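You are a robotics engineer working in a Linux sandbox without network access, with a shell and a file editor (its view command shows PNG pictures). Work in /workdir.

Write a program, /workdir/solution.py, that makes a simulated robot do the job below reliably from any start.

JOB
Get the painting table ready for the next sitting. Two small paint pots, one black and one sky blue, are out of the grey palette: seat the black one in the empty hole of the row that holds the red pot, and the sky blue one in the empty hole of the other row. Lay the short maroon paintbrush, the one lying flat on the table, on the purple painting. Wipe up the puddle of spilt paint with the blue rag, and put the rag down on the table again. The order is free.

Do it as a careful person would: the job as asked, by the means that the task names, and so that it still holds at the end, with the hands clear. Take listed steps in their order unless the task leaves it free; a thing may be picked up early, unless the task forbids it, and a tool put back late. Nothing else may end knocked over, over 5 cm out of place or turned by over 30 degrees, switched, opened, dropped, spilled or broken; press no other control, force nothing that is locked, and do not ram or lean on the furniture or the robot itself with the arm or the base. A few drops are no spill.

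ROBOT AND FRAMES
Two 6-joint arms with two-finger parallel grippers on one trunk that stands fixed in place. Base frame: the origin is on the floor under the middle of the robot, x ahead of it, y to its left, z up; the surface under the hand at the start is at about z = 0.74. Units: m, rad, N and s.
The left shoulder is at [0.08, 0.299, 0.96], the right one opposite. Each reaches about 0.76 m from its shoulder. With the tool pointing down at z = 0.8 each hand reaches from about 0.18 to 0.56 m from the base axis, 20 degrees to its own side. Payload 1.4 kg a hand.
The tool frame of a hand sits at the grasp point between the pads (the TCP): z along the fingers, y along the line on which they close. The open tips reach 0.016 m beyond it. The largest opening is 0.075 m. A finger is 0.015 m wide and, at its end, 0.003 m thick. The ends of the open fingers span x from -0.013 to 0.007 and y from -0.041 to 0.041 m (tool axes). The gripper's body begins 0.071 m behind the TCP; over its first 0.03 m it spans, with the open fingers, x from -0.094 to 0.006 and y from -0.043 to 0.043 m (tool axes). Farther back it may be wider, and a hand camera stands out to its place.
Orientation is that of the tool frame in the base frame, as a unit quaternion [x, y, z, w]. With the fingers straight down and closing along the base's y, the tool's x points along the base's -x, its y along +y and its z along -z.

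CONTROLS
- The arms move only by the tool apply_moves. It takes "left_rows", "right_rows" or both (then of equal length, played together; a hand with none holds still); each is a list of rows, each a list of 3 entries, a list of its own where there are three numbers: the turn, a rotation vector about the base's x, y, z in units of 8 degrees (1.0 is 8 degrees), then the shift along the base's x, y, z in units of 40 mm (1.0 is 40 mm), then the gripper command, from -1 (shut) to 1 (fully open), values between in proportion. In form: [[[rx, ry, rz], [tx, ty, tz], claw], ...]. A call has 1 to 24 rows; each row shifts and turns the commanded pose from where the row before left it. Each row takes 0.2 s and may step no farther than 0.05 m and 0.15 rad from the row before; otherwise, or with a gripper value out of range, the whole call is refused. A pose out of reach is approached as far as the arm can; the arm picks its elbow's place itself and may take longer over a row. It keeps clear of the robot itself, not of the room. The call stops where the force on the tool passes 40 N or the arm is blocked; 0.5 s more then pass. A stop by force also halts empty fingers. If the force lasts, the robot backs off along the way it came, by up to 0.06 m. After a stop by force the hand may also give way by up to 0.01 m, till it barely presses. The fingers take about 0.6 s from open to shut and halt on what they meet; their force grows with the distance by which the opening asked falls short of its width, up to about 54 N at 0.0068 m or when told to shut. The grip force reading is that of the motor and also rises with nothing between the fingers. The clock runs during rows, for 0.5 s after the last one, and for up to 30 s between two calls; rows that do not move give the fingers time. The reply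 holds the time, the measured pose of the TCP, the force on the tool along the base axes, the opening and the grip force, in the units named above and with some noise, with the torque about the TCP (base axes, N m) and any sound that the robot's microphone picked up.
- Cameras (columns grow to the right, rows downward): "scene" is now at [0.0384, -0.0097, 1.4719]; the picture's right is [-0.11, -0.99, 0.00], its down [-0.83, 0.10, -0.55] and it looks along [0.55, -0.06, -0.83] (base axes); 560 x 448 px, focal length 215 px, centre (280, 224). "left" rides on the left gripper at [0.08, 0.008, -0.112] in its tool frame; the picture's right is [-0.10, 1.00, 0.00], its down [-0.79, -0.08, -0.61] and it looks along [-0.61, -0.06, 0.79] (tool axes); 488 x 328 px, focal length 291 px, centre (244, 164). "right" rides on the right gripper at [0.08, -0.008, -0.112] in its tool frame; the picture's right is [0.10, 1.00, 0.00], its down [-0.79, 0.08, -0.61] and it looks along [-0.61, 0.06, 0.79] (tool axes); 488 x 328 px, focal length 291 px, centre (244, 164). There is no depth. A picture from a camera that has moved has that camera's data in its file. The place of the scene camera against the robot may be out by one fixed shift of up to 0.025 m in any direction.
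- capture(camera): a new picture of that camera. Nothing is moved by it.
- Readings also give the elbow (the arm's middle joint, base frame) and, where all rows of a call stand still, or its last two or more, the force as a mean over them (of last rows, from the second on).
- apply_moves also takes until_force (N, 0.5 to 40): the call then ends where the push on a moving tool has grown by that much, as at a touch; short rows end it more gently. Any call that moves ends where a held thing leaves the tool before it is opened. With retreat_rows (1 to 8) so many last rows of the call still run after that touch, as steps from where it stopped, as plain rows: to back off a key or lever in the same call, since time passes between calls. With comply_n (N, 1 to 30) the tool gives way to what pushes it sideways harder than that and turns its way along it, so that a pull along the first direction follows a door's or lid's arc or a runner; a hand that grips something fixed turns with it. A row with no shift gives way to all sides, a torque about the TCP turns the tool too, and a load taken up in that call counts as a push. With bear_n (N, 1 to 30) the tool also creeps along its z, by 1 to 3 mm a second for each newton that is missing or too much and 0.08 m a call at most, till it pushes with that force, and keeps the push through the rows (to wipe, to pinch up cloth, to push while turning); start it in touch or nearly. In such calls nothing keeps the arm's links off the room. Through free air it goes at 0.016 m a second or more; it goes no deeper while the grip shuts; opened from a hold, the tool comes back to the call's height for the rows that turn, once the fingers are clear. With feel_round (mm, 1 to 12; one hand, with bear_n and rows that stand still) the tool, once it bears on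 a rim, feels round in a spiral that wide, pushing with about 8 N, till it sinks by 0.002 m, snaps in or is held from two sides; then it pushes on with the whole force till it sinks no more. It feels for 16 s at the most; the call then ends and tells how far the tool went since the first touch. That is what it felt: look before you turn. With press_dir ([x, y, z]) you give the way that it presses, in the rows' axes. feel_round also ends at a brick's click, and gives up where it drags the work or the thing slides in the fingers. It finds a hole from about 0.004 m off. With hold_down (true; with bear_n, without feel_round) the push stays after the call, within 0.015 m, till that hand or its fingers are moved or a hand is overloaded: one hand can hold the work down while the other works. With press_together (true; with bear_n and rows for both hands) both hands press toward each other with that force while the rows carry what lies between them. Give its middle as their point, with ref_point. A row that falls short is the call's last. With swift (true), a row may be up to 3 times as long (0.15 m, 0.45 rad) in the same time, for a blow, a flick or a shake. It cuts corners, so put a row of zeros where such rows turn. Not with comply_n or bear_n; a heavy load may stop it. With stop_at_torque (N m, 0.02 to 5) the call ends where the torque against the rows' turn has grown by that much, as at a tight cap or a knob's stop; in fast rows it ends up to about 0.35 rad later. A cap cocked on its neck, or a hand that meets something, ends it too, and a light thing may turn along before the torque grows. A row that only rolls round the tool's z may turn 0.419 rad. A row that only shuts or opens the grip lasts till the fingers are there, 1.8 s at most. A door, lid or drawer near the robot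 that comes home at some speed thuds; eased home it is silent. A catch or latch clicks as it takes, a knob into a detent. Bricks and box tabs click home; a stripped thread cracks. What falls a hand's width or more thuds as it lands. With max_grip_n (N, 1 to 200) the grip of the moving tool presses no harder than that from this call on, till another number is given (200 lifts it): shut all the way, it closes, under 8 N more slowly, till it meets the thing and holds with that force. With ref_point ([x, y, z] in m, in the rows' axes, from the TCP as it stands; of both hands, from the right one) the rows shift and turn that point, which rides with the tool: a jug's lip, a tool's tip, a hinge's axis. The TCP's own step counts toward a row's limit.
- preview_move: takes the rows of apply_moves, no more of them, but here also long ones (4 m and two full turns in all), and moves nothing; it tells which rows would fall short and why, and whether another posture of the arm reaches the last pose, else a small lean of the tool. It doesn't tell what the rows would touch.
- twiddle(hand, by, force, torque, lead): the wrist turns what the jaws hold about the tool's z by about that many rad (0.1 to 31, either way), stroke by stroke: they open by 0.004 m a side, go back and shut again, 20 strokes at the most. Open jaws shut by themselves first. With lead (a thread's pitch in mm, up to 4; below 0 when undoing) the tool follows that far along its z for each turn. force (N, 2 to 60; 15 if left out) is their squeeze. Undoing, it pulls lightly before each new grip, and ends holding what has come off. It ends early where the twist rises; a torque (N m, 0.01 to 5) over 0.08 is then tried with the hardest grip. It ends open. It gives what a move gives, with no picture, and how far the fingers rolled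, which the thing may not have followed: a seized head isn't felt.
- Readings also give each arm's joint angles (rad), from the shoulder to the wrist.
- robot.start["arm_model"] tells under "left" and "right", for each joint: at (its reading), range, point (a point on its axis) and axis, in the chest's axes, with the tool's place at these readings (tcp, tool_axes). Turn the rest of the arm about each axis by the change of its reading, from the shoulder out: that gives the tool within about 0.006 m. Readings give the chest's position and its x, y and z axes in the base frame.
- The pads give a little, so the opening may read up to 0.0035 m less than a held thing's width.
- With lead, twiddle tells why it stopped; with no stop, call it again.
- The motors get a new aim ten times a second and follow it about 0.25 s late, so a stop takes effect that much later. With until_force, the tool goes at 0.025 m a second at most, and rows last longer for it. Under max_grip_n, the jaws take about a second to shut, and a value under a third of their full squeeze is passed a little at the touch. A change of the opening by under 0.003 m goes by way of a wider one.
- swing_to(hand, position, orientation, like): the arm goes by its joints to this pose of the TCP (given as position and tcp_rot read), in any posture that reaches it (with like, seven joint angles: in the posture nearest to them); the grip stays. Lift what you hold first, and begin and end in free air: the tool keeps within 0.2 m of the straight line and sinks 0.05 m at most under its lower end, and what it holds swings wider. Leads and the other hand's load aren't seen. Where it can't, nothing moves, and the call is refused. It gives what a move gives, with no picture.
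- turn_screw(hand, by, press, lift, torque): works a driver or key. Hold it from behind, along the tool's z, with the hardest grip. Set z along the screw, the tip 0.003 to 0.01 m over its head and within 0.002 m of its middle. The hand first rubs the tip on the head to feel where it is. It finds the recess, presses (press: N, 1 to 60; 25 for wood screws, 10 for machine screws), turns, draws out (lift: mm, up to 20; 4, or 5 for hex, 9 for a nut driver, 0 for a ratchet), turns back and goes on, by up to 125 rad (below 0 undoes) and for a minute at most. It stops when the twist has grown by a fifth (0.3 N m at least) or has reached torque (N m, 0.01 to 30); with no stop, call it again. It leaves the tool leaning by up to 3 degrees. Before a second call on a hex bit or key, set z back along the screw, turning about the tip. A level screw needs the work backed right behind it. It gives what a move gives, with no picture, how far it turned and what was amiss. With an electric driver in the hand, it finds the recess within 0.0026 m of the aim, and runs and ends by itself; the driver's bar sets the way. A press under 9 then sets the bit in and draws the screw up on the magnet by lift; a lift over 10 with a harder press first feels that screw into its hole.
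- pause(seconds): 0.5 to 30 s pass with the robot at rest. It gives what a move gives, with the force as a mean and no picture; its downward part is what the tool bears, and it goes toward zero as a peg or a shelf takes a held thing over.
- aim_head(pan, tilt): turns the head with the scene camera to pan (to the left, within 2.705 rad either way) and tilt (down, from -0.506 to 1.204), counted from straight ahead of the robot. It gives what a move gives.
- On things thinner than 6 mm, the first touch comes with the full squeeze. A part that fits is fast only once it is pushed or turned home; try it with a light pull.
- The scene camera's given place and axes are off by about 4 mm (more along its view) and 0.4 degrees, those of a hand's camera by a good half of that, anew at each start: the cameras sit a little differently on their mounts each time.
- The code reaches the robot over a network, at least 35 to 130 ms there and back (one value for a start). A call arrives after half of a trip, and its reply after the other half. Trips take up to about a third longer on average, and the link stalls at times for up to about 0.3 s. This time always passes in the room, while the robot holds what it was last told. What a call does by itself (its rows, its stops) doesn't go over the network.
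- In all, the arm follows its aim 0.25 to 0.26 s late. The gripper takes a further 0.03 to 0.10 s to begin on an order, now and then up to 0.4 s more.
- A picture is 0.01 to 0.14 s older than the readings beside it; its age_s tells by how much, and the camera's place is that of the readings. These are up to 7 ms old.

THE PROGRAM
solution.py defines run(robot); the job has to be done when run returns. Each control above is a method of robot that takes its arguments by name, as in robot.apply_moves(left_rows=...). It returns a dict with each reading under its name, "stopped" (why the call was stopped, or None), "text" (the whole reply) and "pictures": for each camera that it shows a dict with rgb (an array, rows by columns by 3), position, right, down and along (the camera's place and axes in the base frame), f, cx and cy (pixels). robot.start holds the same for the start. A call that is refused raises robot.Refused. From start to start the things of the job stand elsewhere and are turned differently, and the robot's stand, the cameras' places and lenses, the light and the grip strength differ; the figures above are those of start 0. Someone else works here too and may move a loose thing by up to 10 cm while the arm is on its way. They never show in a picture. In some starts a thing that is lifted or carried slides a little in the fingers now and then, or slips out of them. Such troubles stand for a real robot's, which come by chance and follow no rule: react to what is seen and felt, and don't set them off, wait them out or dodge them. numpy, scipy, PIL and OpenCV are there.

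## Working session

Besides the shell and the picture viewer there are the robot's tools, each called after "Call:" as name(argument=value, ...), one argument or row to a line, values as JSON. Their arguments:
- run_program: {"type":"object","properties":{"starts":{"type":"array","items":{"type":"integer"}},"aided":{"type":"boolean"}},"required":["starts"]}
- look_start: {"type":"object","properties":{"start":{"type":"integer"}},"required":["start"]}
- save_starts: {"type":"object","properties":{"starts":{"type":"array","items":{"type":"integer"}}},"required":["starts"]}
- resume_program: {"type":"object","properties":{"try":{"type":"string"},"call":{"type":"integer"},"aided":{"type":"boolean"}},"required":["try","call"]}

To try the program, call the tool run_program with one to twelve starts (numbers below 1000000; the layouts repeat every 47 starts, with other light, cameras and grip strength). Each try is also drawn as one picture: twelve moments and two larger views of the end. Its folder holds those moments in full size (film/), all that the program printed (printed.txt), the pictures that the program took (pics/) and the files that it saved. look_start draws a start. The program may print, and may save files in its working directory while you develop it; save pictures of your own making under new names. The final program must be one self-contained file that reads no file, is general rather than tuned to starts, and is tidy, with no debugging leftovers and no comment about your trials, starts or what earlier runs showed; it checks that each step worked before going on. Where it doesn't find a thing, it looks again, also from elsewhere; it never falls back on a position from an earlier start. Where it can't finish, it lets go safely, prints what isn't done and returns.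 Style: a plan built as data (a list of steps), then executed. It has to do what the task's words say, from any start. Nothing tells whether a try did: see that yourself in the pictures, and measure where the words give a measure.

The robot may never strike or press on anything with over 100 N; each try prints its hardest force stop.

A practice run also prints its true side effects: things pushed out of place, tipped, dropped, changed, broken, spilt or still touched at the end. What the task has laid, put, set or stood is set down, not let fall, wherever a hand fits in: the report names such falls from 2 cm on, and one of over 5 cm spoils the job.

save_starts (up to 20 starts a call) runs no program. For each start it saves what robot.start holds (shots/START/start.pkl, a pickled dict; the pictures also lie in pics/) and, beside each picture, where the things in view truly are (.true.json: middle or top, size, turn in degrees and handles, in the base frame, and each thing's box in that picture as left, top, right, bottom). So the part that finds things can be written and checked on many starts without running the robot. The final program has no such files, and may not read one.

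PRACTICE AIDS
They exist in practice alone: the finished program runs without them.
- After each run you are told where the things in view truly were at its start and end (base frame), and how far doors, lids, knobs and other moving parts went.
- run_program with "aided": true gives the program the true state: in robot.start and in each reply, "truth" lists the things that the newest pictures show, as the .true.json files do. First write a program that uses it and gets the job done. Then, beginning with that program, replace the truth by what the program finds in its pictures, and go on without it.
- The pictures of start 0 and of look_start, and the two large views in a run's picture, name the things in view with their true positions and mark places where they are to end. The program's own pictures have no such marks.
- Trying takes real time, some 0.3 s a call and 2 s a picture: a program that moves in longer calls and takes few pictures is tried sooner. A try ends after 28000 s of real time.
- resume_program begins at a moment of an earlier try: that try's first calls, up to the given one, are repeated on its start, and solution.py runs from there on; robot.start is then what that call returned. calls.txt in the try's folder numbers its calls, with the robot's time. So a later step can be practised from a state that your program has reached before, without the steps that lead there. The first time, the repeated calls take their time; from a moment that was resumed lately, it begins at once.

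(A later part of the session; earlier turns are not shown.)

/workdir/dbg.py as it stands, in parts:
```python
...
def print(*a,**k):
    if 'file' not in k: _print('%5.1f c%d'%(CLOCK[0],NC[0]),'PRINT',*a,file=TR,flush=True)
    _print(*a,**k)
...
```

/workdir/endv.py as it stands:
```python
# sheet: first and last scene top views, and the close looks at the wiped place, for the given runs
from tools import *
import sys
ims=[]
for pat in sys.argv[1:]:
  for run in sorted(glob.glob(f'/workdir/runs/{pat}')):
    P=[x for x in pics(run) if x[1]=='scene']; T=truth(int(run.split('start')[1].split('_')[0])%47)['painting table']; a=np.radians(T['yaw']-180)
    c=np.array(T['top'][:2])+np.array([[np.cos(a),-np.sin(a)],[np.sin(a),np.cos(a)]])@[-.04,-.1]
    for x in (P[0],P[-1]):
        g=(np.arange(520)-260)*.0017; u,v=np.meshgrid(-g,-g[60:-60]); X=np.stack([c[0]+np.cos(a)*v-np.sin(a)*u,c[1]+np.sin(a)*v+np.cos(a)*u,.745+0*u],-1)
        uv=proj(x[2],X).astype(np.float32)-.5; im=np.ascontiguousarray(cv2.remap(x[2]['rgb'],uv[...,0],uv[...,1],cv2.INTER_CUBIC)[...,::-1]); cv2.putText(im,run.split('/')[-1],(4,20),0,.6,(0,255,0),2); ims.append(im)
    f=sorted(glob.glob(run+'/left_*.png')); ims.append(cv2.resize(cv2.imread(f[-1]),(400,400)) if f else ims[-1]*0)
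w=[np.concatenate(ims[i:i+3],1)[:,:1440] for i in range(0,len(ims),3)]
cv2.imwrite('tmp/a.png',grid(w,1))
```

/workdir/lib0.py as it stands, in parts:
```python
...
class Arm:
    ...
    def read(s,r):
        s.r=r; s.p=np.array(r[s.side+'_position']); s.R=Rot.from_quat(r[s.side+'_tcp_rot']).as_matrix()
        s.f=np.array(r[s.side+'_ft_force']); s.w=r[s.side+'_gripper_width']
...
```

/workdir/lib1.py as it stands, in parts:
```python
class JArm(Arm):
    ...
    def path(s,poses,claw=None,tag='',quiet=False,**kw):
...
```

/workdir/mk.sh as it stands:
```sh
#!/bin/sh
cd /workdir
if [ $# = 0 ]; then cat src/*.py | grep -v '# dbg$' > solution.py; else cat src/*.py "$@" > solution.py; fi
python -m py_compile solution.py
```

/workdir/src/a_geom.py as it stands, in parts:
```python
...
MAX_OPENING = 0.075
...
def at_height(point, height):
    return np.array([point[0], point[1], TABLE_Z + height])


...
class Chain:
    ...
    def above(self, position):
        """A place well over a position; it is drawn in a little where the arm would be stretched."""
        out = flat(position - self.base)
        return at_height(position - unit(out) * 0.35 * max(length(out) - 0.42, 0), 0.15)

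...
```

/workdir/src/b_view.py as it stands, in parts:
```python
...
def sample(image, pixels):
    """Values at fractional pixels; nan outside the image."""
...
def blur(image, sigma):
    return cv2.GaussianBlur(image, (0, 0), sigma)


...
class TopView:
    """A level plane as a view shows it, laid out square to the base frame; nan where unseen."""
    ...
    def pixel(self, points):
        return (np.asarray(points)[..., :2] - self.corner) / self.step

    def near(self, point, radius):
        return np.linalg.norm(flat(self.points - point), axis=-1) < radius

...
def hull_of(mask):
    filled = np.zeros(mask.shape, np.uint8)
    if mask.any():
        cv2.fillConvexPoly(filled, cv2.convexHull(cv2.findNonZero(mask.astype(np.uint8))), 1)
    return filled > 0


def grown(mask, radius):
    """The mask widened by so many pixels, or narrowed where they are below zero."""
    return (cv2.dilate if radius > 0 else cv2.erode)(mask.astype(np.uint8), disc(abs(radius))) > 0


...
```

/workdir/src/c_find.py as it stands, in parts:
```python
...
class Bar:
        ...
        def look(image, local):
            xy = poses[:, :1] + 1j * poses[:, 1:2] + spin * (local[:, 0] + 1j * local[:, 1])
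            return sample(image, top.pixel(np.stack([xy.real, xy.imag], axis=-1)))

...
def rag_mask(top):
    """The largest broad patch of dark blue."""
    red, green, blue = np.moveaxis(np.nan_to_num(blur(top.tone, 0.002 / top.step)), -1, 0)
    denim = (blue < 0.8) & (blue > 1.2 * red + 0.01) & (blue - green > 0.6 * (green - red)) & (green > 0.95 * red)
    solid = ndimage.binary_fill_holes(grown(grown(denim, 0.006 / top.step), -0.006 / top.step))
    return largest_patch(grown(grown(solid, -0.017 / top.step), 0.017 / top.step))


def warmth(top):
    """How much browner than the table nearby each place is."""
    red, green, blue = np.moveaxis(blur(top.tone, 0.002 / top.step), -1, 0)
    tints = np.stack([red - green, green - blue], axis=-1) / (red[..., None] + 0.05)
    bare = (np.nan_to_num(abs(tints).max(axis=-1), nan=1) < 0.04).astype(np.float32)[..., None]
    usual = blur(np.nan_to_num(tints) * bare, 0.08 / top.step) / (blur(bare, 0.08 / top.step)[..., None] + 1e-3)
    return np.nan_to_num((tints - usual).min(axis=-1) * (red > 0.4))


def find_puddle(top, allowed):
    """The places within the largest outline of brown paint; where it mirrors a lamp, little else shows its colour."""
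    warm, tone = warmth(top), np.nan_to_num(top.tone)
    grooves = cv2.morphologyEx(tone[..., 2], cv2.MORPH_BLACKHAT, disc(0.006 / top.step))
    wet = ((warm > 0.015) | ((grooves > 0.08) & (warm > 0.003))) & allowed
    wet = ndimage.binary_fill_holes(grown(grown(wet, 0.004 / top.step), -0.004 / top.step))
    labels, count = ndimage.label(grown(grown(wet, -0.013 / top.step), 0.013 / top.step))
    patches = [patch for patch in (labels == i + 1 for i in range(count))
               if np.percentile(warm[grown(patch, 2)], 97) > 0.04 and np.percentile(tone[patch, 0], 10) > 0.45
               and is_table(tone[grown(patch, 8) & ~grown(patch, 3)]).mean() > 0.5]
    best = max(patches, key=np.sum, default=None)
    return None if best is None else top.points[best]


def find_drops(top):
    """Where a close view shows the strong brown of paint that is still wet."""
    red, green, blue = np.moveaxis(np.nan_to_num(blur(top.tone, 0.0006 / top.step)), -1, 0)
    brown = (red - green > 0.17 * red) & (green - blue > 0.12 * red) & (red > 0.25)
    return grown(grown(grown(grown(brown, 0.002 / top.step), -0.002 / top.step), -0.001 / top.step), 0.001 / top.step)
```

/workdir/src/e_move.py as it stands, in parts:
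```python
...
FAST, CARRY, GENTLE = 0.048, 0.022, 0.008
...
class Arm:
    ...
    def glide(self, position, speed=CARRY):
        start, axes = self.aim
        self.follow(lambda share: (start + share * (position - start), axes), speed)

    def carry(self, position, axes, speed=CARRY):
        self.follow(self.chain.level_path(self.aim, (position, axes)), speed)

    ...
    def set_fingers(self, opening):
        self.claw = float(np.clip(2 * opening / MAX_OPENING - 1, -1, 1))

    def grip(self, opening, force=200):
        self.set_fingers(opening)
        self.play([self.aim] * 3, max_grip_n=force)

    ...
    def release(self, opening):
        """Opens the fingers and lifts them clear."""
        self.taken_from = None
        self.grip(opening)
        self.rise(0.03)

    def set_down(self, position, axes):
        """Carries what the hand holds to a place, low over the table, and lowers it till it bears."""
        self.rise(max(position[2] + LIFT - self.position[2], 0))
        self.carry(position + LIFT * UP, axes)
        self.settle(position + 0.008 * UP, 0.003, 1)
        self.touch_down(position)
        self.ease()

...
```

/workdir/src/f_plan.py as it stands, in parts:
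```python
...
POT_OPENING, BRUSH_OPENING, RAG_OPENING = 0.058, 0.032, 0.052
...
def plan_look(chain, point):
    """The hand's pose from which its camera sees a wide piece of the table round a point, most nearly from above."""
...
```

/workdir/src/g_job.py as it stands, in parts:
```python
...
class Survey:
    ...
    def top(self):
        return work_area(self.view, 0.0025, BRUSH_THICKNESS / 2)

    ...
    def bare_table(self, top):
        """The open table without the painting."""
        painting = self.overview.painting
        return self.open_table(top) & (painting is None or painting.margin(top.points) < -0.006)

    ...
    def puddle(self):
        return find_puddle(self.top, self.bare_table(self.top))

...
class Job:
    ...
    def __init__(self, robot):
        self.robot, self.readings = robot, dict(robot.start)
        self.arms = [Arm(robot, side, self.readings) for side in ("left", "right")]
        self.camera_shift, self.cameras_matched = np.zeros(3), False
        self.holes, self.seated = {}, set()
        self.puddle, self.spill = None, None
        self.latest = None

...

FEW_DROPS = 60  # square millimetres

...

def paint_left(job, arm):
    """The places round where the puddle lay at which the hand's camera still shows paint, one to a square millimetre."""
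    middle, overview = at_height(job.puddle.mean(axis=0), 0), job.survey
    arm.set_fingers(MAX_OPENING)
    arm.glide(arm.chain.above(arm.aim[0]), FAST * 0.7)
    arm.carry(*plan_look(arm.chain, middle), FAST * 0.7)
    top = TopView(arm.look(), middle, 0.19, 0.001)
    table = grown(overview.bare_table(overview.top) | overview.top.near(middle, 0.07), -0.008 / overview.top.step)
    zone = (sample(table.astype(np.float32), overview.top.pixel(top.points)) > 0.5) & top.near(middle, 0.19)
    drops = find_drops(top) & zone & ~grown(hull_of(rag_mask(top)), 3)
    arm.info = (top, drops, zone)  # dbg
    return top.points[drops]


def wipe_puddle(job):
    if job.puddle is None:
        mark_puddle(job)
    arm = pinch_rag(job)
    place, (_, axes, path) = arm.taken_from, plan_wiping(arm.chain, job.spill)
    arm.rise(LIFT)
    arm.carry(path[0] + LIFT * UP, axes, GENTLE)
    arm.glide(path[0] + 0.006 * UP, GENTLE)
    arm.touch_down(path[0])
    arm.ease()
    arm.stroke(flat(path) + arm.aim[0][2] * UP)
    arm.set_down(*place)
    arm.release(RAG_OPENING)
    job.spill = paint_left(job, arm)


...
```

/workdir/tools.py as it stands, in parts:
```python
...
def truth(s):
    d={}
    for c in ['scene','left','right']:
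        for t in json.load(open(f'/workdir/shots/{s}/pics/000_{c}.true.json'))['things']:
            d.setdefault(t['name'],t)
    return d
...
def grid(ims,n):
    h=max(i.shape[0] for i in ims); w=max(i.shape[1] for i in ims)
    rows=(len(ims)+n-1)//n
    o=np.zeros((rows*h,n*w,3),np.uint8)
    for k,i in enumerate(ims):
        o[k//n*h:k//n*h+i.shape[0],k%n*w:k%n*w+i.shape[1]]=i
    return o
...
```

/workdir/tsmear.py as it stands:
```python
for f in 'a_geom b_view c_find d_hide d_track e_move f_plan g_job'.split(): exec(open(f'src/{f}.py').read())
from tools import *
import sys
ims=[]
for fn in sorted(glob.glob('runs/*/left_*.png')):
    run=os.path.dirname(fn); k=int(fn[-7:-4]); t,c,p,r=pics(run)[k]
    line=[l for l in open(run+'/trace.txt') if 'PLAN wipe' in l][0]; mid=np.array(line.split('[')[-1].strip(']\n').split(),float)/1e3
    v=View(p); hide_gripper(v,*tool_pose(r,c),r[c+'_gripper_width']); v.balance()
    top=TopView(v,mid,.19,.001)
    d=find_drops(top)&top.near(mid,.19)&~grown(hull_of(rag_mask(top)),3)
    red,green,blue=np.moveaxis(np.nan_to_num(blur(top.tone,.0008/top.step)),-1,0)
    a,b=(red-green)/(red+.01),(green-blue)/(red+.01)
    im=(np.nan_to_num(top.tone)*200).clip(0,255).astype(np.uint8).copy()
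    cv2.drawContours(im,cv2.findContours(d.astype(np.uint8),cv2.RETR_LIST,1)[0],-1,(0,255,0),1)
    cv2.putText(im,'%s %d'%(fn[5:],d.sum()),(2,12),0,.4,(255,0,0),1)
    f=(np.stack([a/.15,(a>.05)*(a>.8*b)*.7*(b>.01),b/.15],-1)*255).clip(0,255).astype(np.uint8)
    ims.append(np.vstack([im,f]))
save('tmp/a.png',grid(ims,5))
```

View /workdir/tmp/a.png

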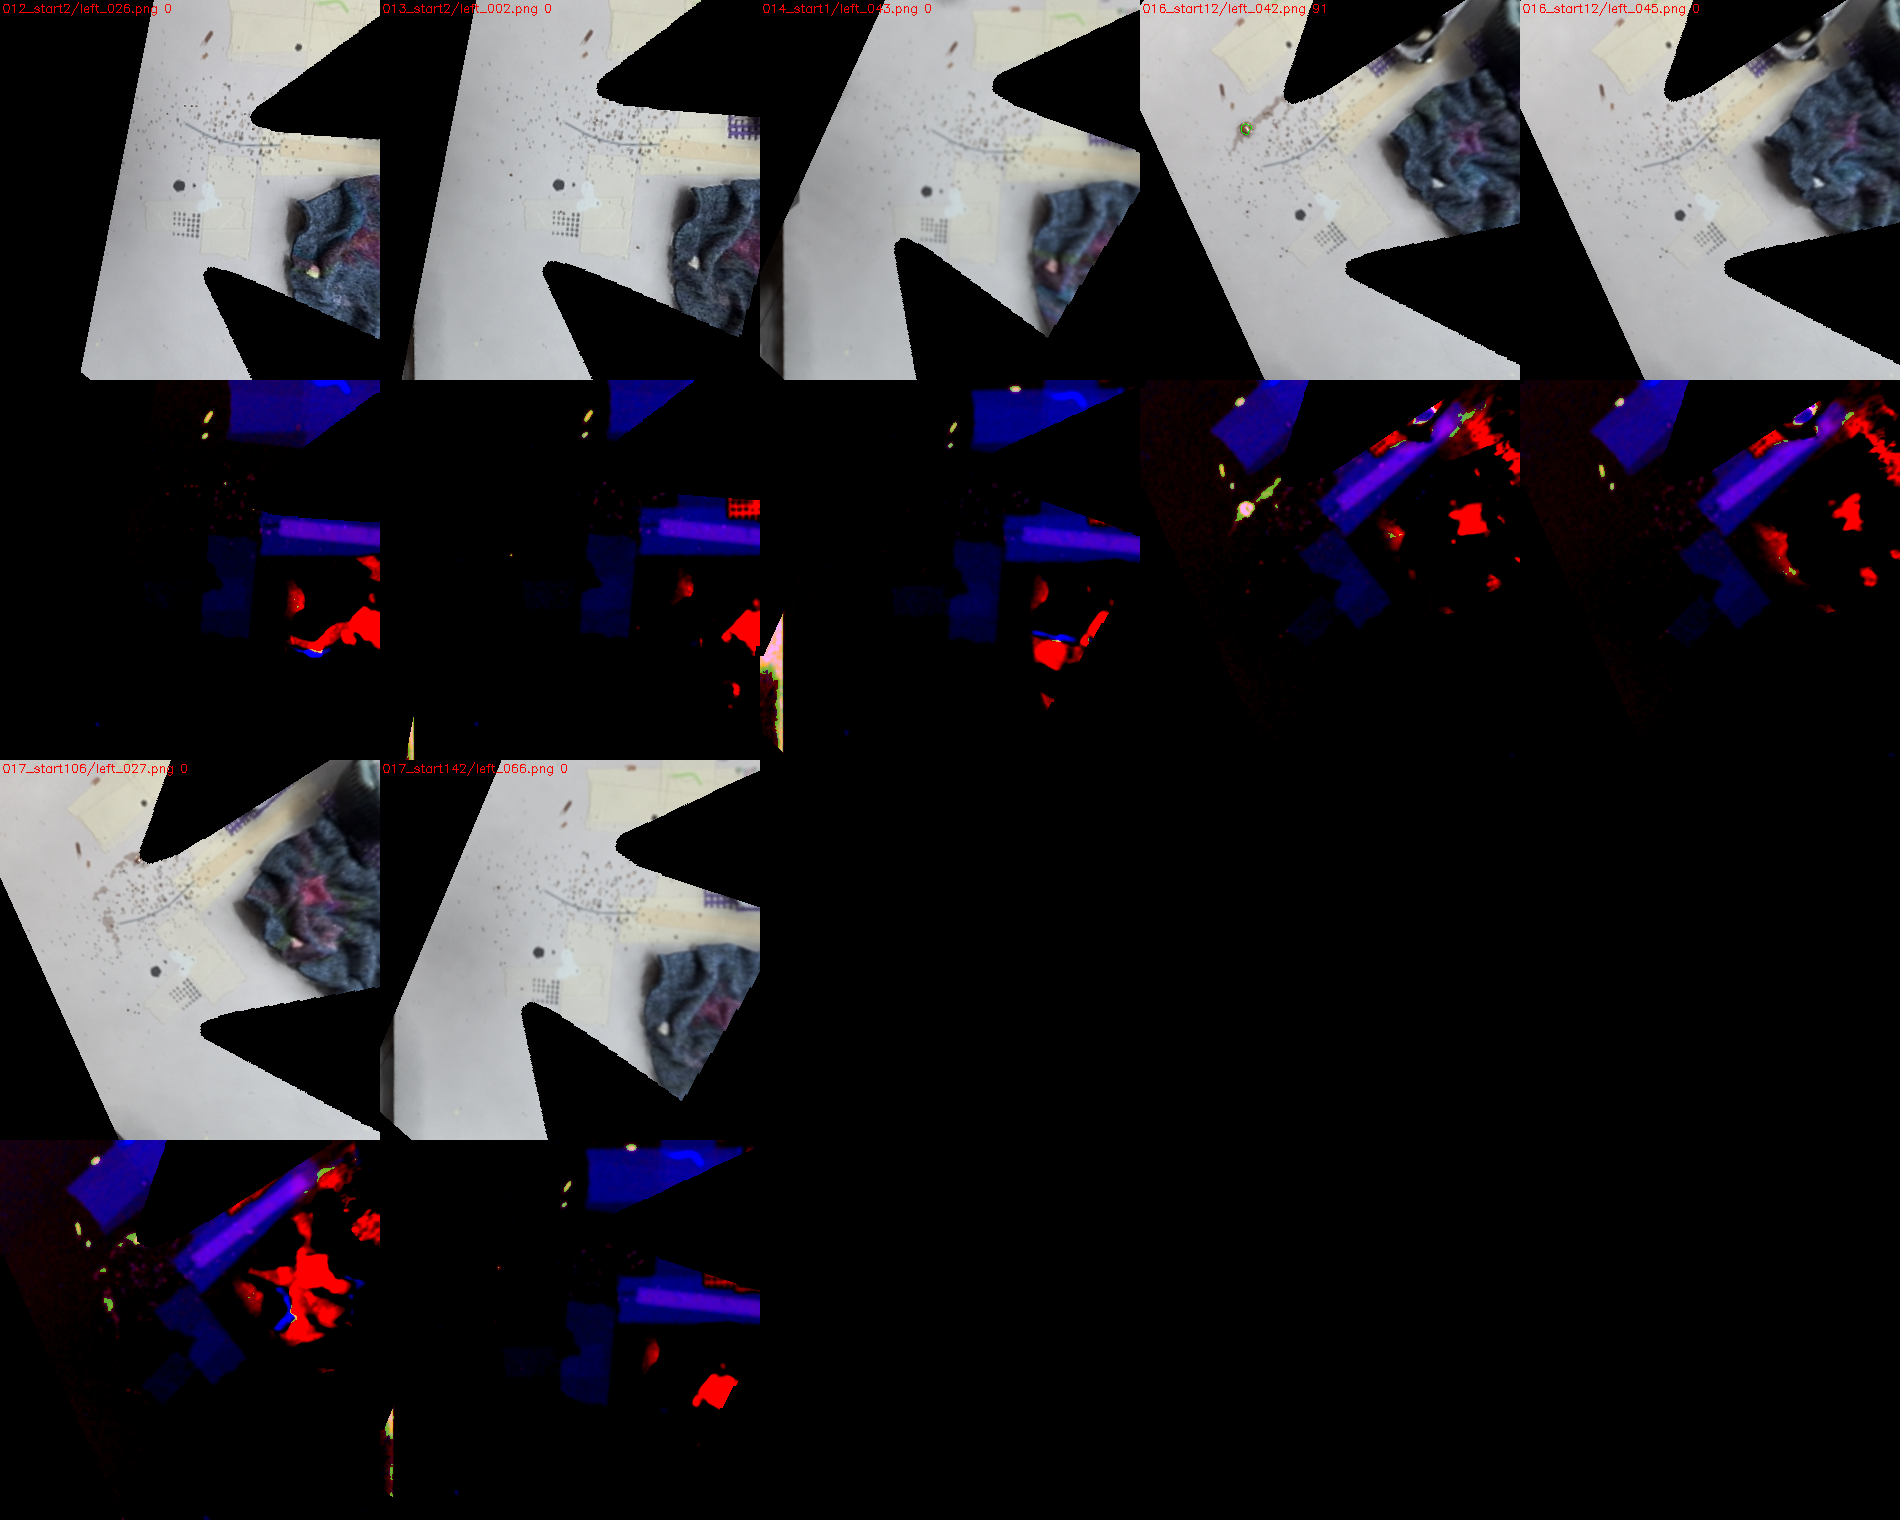

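```bash
cd /workdir && python - <<'E'
p='src/c_find.py'; s=open(p).read()
old=s[s.index('def warmth(top):'):s.index('def find_puddle')]
new='''def tints(top, sigma):
    """How much more red than green, and more green than blue, each place is than the table nearby."""
    red, green, blue = np.moveaxis(blur(top.tone, sigma / top.step), -1, 0)
    own = np.stack([red - green, green - blue], axis=-1) / (red[..., None] + 0.05)
    bare = (np.nan_to_num(abs(own).max(axis=-1), nan=1) < 0.04).astype(np.float32)[..., None]
    usual = blur(np.nan_to_num(own) * bare, 0.08 / top.step) / (blur(bare, 0.08 / top.step)[..., None] + 1e-3)
    return np.nan_to_num((own - usual) * (red[..., None] > 0.4))


def warmth(top):
    """How much browner than the table nearby each place is."""
    return tints(top, 0.002).min(axis=-1)


'''
s=s.replace(old,new)
s+='''

def find_smears(top):
    """Where a close view shows a thin film of brown paint on the bare table."""
    pink, yellow = np.moveaxis(tints(top, 0.0008), -1, 0)
    light = np.nan_to_num(blur(top.tone.min(axis=-1), 0.001 / top.step), nan=1) > 0.55
    clear = ~grown(grown(~light, -0.002 / top.step), 0.01 / top.step)
    film = (pink > 0.04) & (yellow > 0.01) & (pink > 0.8 * yellow) & clear
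    return grown(grown(film, -0.0015 / top.step), 0.0015 / top.step)
'''
open(p,'w').write(s)
s=open('tsmear.py').read()
a=s.index("    red,green"); b=s.index("    im=(np.nan")
s=s[:a]+"    z=top.near(mid,.19)&~grown(hull_of(rag_mask(top)),8)&grown(top.seen,-3); sm=find_smears(top)&z\n"+s[b:]
s=s.replace("'%s %d'%(fn[5:],d.sum())","'%s %d %d'%(fn[5:],d.sum(),sm.sum())")
s=s[:s.index("    f=(np.stack")]+"    cv2.drawContours(im,cv2.findContours(sm.astype(np.uint8),cv2.RETR_LIST,1)[0],-1,(0,0,255),1); ims.append(im)\nsave('tmp/a.png',grid(ims,4))\n"
open('tsmear.py','w').write(s)
E
python tsmear.py
```

```text
(no output)
```

View /workdir/tmp/a.png

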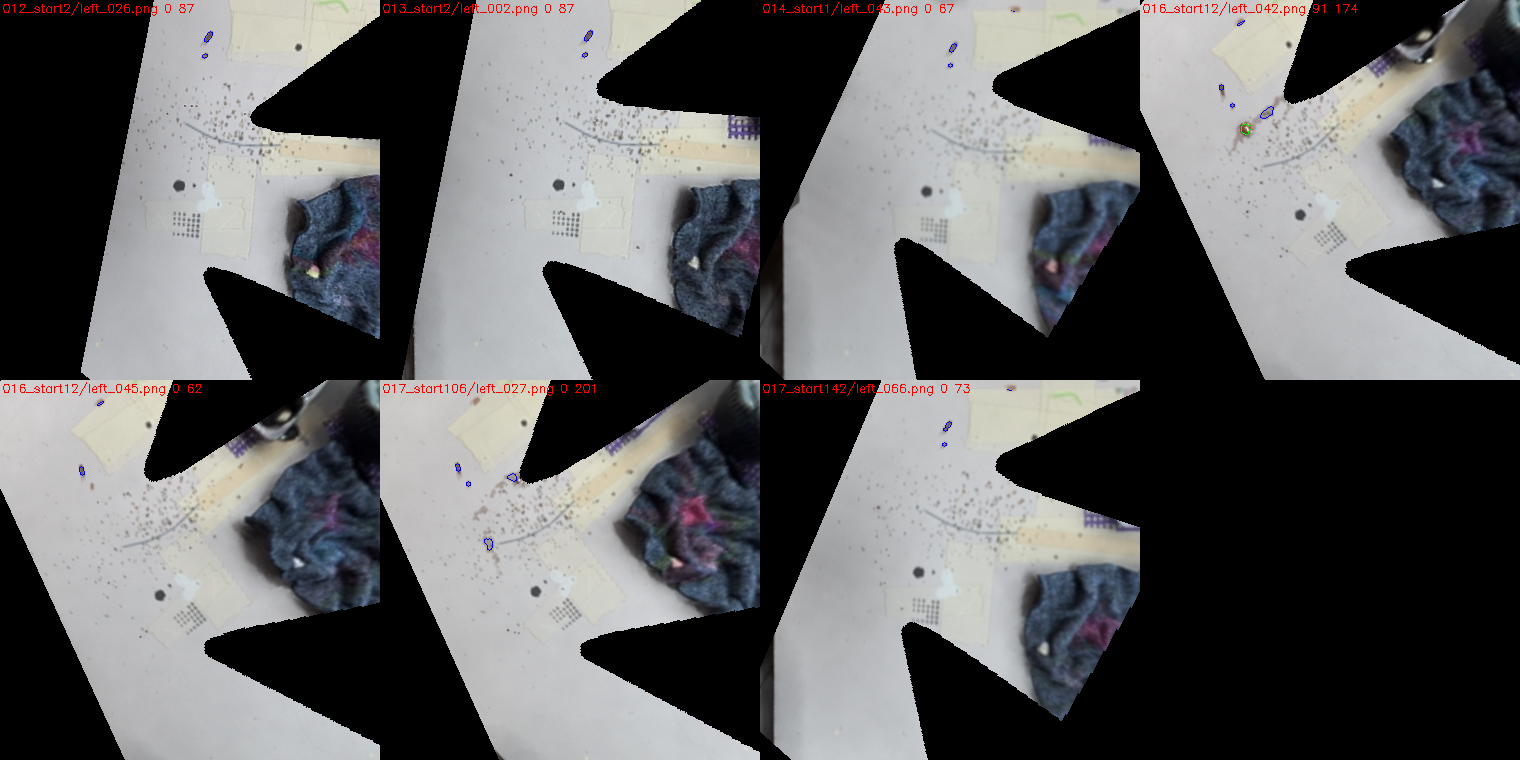

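```bash
cd /workdir && python - <<'E'
p='src/g_job.py'; s=open(p).read()
old=s[s.index('def paint_left(job, arm):'):s.index('def wipe_puddle')]
new='''def paint_left(job, arm):
    """The places round where the puddle lay at which the hand's camera still shows paint.

    There is one to a square millimetre of smear, and three to one of a wet drop. The camera looks past the open
    fingers and past the shut ones. Smears that outlast two wipes are taken for dry stains.
    """
    middle, overview = at_height(job.puddle.mean(axis=0), 0), job.survey
    table = grown(overview.bare_table(overview.top) | overview.top.near(middle, 0.07), -0.008 / overview.top.step)
    arm.set_fingers(MAX_OPENING)
    arm.glide(arm.chain.above(arm.aim[0]), FAST * 0.7)
    arm.carry(*plan_look(arm.chain, middle), FAST * 0.7)
    first = TopView(arm.look(), middle, 0.19, 0.001)
    arm.grip(0.004)
    top = TopView(arm.look(), middle, 0.19, 0.001)
    top.tone = np.where(grown(first.seen, -4)[..., None], first.tone, top.tone)
    zone = (sample(table.astype(np.float32), overview.top.pixel(top.points)) > 0.5) & ~grown(hull_of(rag_mask(top)), 5)
    drops = find_drops(top) & zone & top.near(middle, 0.19)
    smears = find_smears(top) & zone & top.near(middle, 0.16) & (job.wipes < 2)
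    arm.info = (top, drops | smears, zone)  # dbg
    return np.r_[np.repeat(top.points[drops], 3, axis=0), top.points[smears]]


'''
s=s.replace(old,new).replace("FEW_DROPS = 60  # square millimetres","FEW_DROPS = 160  # square millimetres of smear")
s=s.replace("self.puddle, self.spill = None, None","self.puddle, self.spill, self.wipes = None, None, 0")
s=s.replace("    arm.set_down(*place)\n    arm.release(RAG_OPENING)\n","    job.wipes += 1\n    arm.set_down(*place)\n    arm.release(RAG_OPENING)\n")
s=s.replace("(job.wipes < 2)","(job.wipes < 3)").replace("outlast two wipes","outlast three wipes")
open(p,'w').write(s)
E
sed -i "s/wrap_fn('gets_to',.*//" dbg.py; ./mk.sh dbg.py && python - <<'E'
import sys; sys.path.insert(0,'/workdir')
import tools,numpy as np
for l in range(47):
    T=tools.truth(l); f=lambda n:('%4.0f,%4.0f'%tuple(np.array(T[n]['centre'][:2])*1e3) if n in T and 'centre' in T[n] else '    ?    ')
    print(l,f('black paint pot'),f('sky blue paint pot'),f('short maroon paintbrush'),f('painted canvas panel'),f('paint rag'),sep='|',end='\n' if l%2 else '   ')
E
```

```text
0| 273, 282| 369, 281| 325, 190| 656,   0| 517, 529   1| 203, 373| 304, 203| 251,  19| 707,  33| 467, 529
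2| 250, 329| 339,  95| 293, -56| 682,-104| 517, 479   3| 508, -49| 338,  -4| 232,-228| 371,-476| 669,   9
4| 477,  32| 357,  57| 322,-181| 585,-465| 740,  80   5| 535, -53| 448,-125| 288,-182| 523,-414| 740,  80
6| 225, 228| 392, 230| 251,  -3| 671,  -7| 467, 479   7| 281, 296| 312, 192| 225, -50| 601, -22| 467, 479
8| 367, 251| 273, 301| 389, 112| 686, -20| 517, 529   9| 390,  98| 574,  -3| 263,-318| 544,-438| 740,  80
10| 407, 339| 412, 235| 477, -32| 738, 119| 517, 580   11| 412,-171| 515,-160| 259,-290| 516,-472| 705, -26
12| 503,   9| 406, -71| 553, -50| 394,-405| 740,  80   13| 499, -11| 344, -52| 325,-284| 527,-464| 705,  44
14| 474, 393| 282, 298| 396, 103| 659,  25| 517, 579   15| 488,-137| 397, -63| 305,-242| 547,-469| 705,  44
16| 523, -53| 405,  63| 244,-313| 480,-496| 705,  44   17| 284, 286| 332, 124| 250,  16| 709,  78| 517, 529
18| 409, 113| 287, -31| 203,-136| 500,-446| 705,  44   19| 403, 273| 404, 141| 312, 192| 739,  68| 517, 529
20| 482,-114| 492, -42| 301,-208| 464,-489| 669,   9   21| 435,  56| 438,-150| 214,-184| 582,-445| 740,  80
22| 402,  82| 409,-174| 294,-170| 503,-450| 705,  44   23| 367, 403| 280, 339| 347, 204| 709,  14| 517, 579
24| 400,  25| 449, -37| 293,-144| 549,-472| 705,  44   25| 468, -72| 376, -14| 253, -94| 451,-471| 669,   9
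26| 416, 102| 441,  -8| 253,-193| 430,-378| 705,  44   27| 427,-132| 299,  -2| 296,-250| 492,-519| 669,   9
28| 433,  59| 458,-143| 308,-222| 508,-429| 740,  80   29| 429, 301| 217, 329| 337, -61| 636, -14| 467, 529
30| 490, -13| 339,-112| 275,-260| 392,-484| 705,  44   31| 410, 361| 412, 235| 423,  16| 754, 103| 517, 530
32| 349, -18| 305,-208| 272,-342| 520,-537| 669,   9   33| 412, 280| 392, 165| 237, -74| 643,   5| 467, 479
34| 546, -28| 430,-165| 250,-227| 409,-465| 705,  44   35| 424,  82| 334, -13| 430,-159| 521,-426| 705,  44
36| 435, 100| 464,-106| 300,-213| 501,-473| 740,  80   37| 261, 245| 396,  66| 228, -37| 677, -39| 467, 479
38| 540, -29| 477,-103| 272,-221| 544,-419| 740,  80   39| 489,  66| 353,  19| 318, -95| 418,-353| 740,  80
40| 383,  74| 482,   0| 259, -66| 479,-518| 705,  44   41| 498,  68| 517,-101| 236,-308| 501,-416| 740,  80
42| 492, -82| 382,  14| 196,-119| 515,-472| 740,  80   43| 350,  33| 284, -23| 238,-335| 439,-515| 705,  44
44| 234, 286| 276, 351| 214,  18| 718,  12| 467, 529   45| 503,-152| 524, -78| 195,-244| 392,-514| 705, -26
46| 474,-120| 482,  -4| 358,-214| 472,-463| 705,  44   
```

Call:
run_program(
  starts=[189,112,113,145],
)

```text
start 189: the program ran to its end; ended at 360 s after 192 calls; force stops 0; side effects: none; picture: runs/018_start189/film.png
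truly, at the start (base frame, m): black paint pot middle [0.203, 0.373, 0.748], turned 90.0 degrees; near right palette socket top [0.491, 0.361, 0.743], turned 180.0 degrees; sky blue paint pot middle [0.304, 0.203, 0.748], turned -87.0 degrees; far right palette socket top [0.49, 0.319, 0.743], turned 180.0 degrees; short maroon paintbrush middle [0.251, 0.019, 0.744], turned -149.0 degrees; painted canvas panel middle [0.707, 0.033, 0.742], turned 133.0 degrees; paint rag middle [0.467, 0.529, 0.749]; painting table top [0.519, 0.315, 0.74], turned 180.0 degrees; grey paint pot middle [0.533, 0.36, 0.751], turned -32.0 degrees; mauve paint pot middle [0.532, 0.318, 0.751], turned 5.0 degrees; red paint pot middle [0.575, 0.359, 0.751], turned -69.0 degrees; pink paint pot middle [0.574, 0.317, 0.751], turned -32.0 degrees; paint palette middle [0.596, 0.338, 0.748], turned 179.0 degrees; rinse bowl middle [0.591, 0.463, 0.766], turned -145.0 degrees; coral paint pot middle [0.617, 0.358, 0.751], turned 5.0 degrees; ice blue paint pot middle [0.616, 0.316, 0.751], turned 116.0 degrees
truly, at the end (base frame, m): black paint pot middle [0.491, 0.361, 0.751], turned 54.0 degrees; near right palette socket top [0.491, 0.361, 0.743], turned 180.0 degrees; sky blue paint pot middle [0.49, 0.319, 0.751], turned -23.0 degrees; far right palette socket top [0.49, 0.319, 0.743], turned 180.0 degrees; short maroon paintbrush middle [0.675, 0.01, 0.748], turned -94.0 degrees; painted canvas panel middle [0.707, 0.033, 0.742], turned 133.0 degrees; paint rag middle [0.47, 0.523, 0.748]; painting table top [0.519, 0.315, 0.74], turned 180.0 degrees
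The painting table is ready.

start 112: the program ran to its end; ended at 323 s after 164 calls; force stops 0; side effects: none; picture: runs/018_start112/film.png
truly, at the start (base frame, m): black paint pot middle [0.409, 0.113, 0.748], turned -125.0 degrees; near right palette socket top [0.603, -0.092, 0.743], turned 135.0 degrees; sky blue paint pot middle [0.287, -0.031, 0.748], turned 162.0 degrees; far right palette socket top [0.572, -0.121, 0.743], turned 135.0 degrees; short maroon paintbrush middle [0.203, -0.136, 0.744], turned 125.0 degrees; painted canvas panel middle [0.5, -0.446, 0.742], turned -177.0 degrees; paint rag middle [0.705, 0.044, 0.749]; painting table top [0.59, -0.144, 0.74], turned 135.0 degrees; mauve paint pot middle [0.601, -0.151, 0.751], turned -40.0 degrees; pink paint pot middle [0.63, -0.181, 0.751], turned -77.0 degrees; grey paint pot middle [0.632, -0.122, 0.751], turned -77.0 degrees; paint palette middle [0.66, -0.182, 0.748], turned 134.0 degrees; ice blue paint pot middle [0.659, -0.212, 0.751], turned 71.0 degrees; red paint pot middle [0.661, -0.152, 0.751], turned -114.0 degrees; coral paint pot middle [0.69, -0.183, 0.751], turned -40.0 degrees; violet paint pot middle [0.689, -0.242, 0.751], turned -3.0 degrees
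truly, at the end (base frame, m): black paint pot middle [0.603, -0.092, 0.751], turned 177.0 degrees; near right palette socket top [0.603, -0.092, 0.743], turned 135.0 degrees; sky blue paint pot middle [0.572, -0.121, 0.751], turned 111.0 degrees; far right palette socket top [0.572, -0.121, 0.743], turned 135.0 degrees; short maroon paintbrush middle [0.501, -0.425, 0.748], turned 75.0 degrees; painted canvas panel middle [0.503, -0.446, 0.742], turned -176.0 degrees; paint rag middle [0.71, 0.049, 0.748]; painting table top [0.59, -0.144, 0.74], turned 135.0 degrees; tablet middle [0.535, 0.506, 1.034], turned 136.0 degrees
The painting table is ready.

start 113: the program ran to its end; ended at 324 s after 164 calls; force stops 0; side effects: none; picture: runs/018_start113/film.png
truly, at the start (base frame, m): black paint pot middle [0.403, 0.273, 0.748], turned -10.0 degrees; near right palette socket top [0.541, 0.361, 0.743], turned 180.0 degrees; sky blue paint pot middle [0.404, 0.141, 0.748], turned 89.0 degrees; far right palette socket top [0.54, 0.319, 0.743], turned 180.0 degrees; short maroon paintbrush middle [0.312, 0.192, 0.744], turned 107.0 degrees; painted canvas panel middle [0.739, 0.068, 0.742], turned -72.0 degrees; paint rag middle [0.517, 0.529, 0.749]; painting table top [0.569, 0.315, 0.74], turned 180.0 degrees; mauve paint pot middle [0.582, 0.318, 0.751], turned 5.0 degrees; grey paint pot middle [0.583, 0.36, 0.751], turned -32.0 degrees
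truly, at the end (base frame, m): black paint pot middle [0.541, 0.361, 0.751], turned 34.0 degrees; near right palette socket top [0.541, 0.361, 0.743], turned 180.0 degrees; sky blue paint pot middle [0.54, 0.319, 0.751], turned 68.0 degrees; far right palette socket top [0.54, 0.319, 0.743], turned 180.0 degrees; short maroon paintbrush middle [0.724, 0.063, 0.748], turned 60.0 degrees; painted canvas panel middle [0.738, 0.068, 0.742], turned -72.0 degrees; paint rag middle [0.517, 0.529, 0.749]; painting table top [0.569, 0.315, 0.74], turned 180.0 degrees
The painting table is ready.

start 145: the program ran to its end; ended at 335 s after 185 calls; force stops 0; side effects: none; picture: runs/018_start145/film.png
truly, at the start (base frame, m): black paint pot middle [0.477, 0.032, 0.748], turned -145.0 degrees; near right palette socket top [0.638, -0.056, 0.743], turned 135.0 degrees; sky blue paint pot middle [0.357, 0.057, 0.748], turned 53.0 degrees; far right palette socket top [0.608, -0.085, 0.743], turned 135.0 degrees; short maroon paintbrush middle [0.322, -0.181, 0.744], turned 145.0 degrees; painted canvas panel middle [0.585, -0.465, 0.742], turned 55.0 degrees; paint rag middle [0.74, 0.08, 0.749]; painting table top [0.625, -0.109, 0.74], turned 135.0 degrees; mauve paint pot middle [0.637, -0.116, 0.751], turned -40.0 degrees
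truly, at the end (base frame, m): black paint pot middle [0.638, -0.056, 0.751], turned 171.0 degrees; near right palette socket top [0.638, -0.056, 0.743], turned 135.0 degrees; sky blue paint pot middle [0.608, -0.085, 0.751], turned 0.0 degrees; far right palette socket top [0.608, -0.085, 0.743], turned 135.0 degrees; short maroon paintbrush middle [0.559, -0.45, 0.748], turned 147.0 degrees; painted canvas panel middle [0.586, -0.465, 0.742], turned 55.0 degrees; paint rag middle [0.743, 0.08, 0.749]; painting table top [0.625, -0.109, 0.74], turned 135.0 degrees; tablet middle [0.571, 0.541, 1.034], turned 137.0 degrees
The painting table is ready.
```

```bash
cd /workdir; for d in runs/018*; do echo $d $(stat -c %y $d/film | cut -c12-19); grep "PLAN pot\|PLAN brush\|paint left\|SOUND\|STOPPED\|stroke\|laid? T" $d/trace.txt | uniq -f2 | cut -c1-160; done; python endv.py '018*'
```

```text
runs/018_start112 22:22:20
 36.2 c16 PLAN pot [411.0 121.0 753.5] [600.1 -85.0 765.5] 1.19 right h0.88 t0.56 l0.00 h-0.12 t0.56 l0.00
101.8 c48 PLAN pot [287.0 -25.0 753.5] [568.8 -114.5 765.5] 1.09 right h0.98 t0.35 l0.00 h0.05 t0.35 l0.00
167.0 c82 PLAN brush [200.2 -131.6 744.5] h2.20 L200 on [492.2 -435.9 744.0] h1.60 L349 ('right', np.float64(5.34), -0.5, 0.0, -0.03)
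223.4 c114 laid? True [500.8 -420.1 744.5] h1.31 L200 0.45 [94.2 63.2]
294.3 c142 stroke 109 [521.6 48.2 757.5] err [-0.2 -1.2 7.1] w 0.0081 f 2.6
314.9 c160  p28 paint left 87
322.4 c164 laid? True [500.5 -421.3 744.5] h1.31 L200 0.45 [93.0 64.4]
runs/018_start113 22:22:11
 36.1 c18 PLAN pot [407.0 269.0 753.5] [540.2 358.1 765.5] 0.75 left h-0.09 t0.14 l-0.00 h0.72 t0.14 l-0.00
 98.1 c49 PLAN pot [409.0 139.0 753.5] [538.8 317.0 765.5] 0.80 left h-0.43 t0.14 l0.00 h-0.76 t0.14 l0.00
164.1 c82 PLAN brush [316.1 189.9 744.5] h1.88 L200 on [738.6 64.6 744.0] h0.33 L349 ('left', np.float64(5.02), 0.0, 0.0, 0.0)
229.9 c113 laid? True [720.7 41.8 744.5] h1.04 L200 0.44 [59.7 91.5]
297.7 c141 stroke 105 [300.1 433.8 754.2] err [9.6 10.9 4.9] w 0.0049 f 2.3
317.9 c160  p29 paint left 80
324.2 c164 laid? True [720.7 41.8 744.5] h1.04 L200 0.44 [59.7 91.5]
runs/018_start145 22:25:15
 35.4 c16 PLAN pot [479.0 33.0 753.5] [639.4 -56.6 765.5] 1.52 right h0.67 t0.77 l0.00 h-0.10 t0.77 l0.00
115.5 c65 PLAN pot [357.0 57.0 753.5] [605.9 -86.4 765.5] 1.30 right h0.88 t0.56 l0.00 h-0.03 t0.56 l0.00
187.7 c105 PLAN brush [328.1 -189.1 744.5] h2.52 L200 on [577.9 -467.0 744.0] h2.53 L349 ('right', np.float64(5.67), 0.25, 0.0, 0.0)
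239.6 c135 laid? True [575.4 -469.0 744.5] h2.57 L200 0.44 [75.5 73.7]
308.6 c163 stroke 108 [536.4 80.2 755.8] err [0.4 2.2 5.3] w 0.0061 f 2.4
327.8 c181  p35 paint left 1
335.0 c185 laid? True [575.4 -469.0 744.5] h2.57 L200 0.44 [75.5 73.7]
runs/018_start189 22:24:11
 31.4 c16 PLAN pot [203.0 373.0 753.5] [493.4 359.3 765.5] 2.47 left h0.47 t-0.56 l0.00 h-1.46 t-0.56 l0.00
 31.4 c17 PLAN pot [203.0 373.0 753.5] [321.3 341.3 753.5] 1.41 left h0.07 t-0.49 l0.00 h-1.04 t-0.49 l0.00
 86.0 c47 PLAN pot [321.0 355.0 753.5] [493.1 359.2 765.5] 0.66 left h0.21 t0.07 l0.00 h0.74 t0.07 l0.00
145.2 c79 PLAN pot [305.0 203.0 753.5] [492.0 317.1 765.5] 0.72 left h-0.38 t0.07 l0.00 h0.74 t0.07 l0.00
204.5 c112 PLAN brush [253.3 21.0 744.5] h0.54 L200 on [706.3 36.4 744.0] h0.75 L349 ('left', np.float64(0.54), -0.25, 0.0, 0.0)
262.7 c142 laid? True [679.8 14.6 744.5] h1.52 L200 0.45 [68.4 69.9]
335.4 c170 stroke 110 [325.5 385.9 753.7] err [-8.2 0.1 4.6] w 0.0061 f 4.1
354.2 c188  p33 paint left 60
360.2 c192 laid? True [679.7 13.4 744.5] h1.52 L200 0.45 [67.5 70.8]
```

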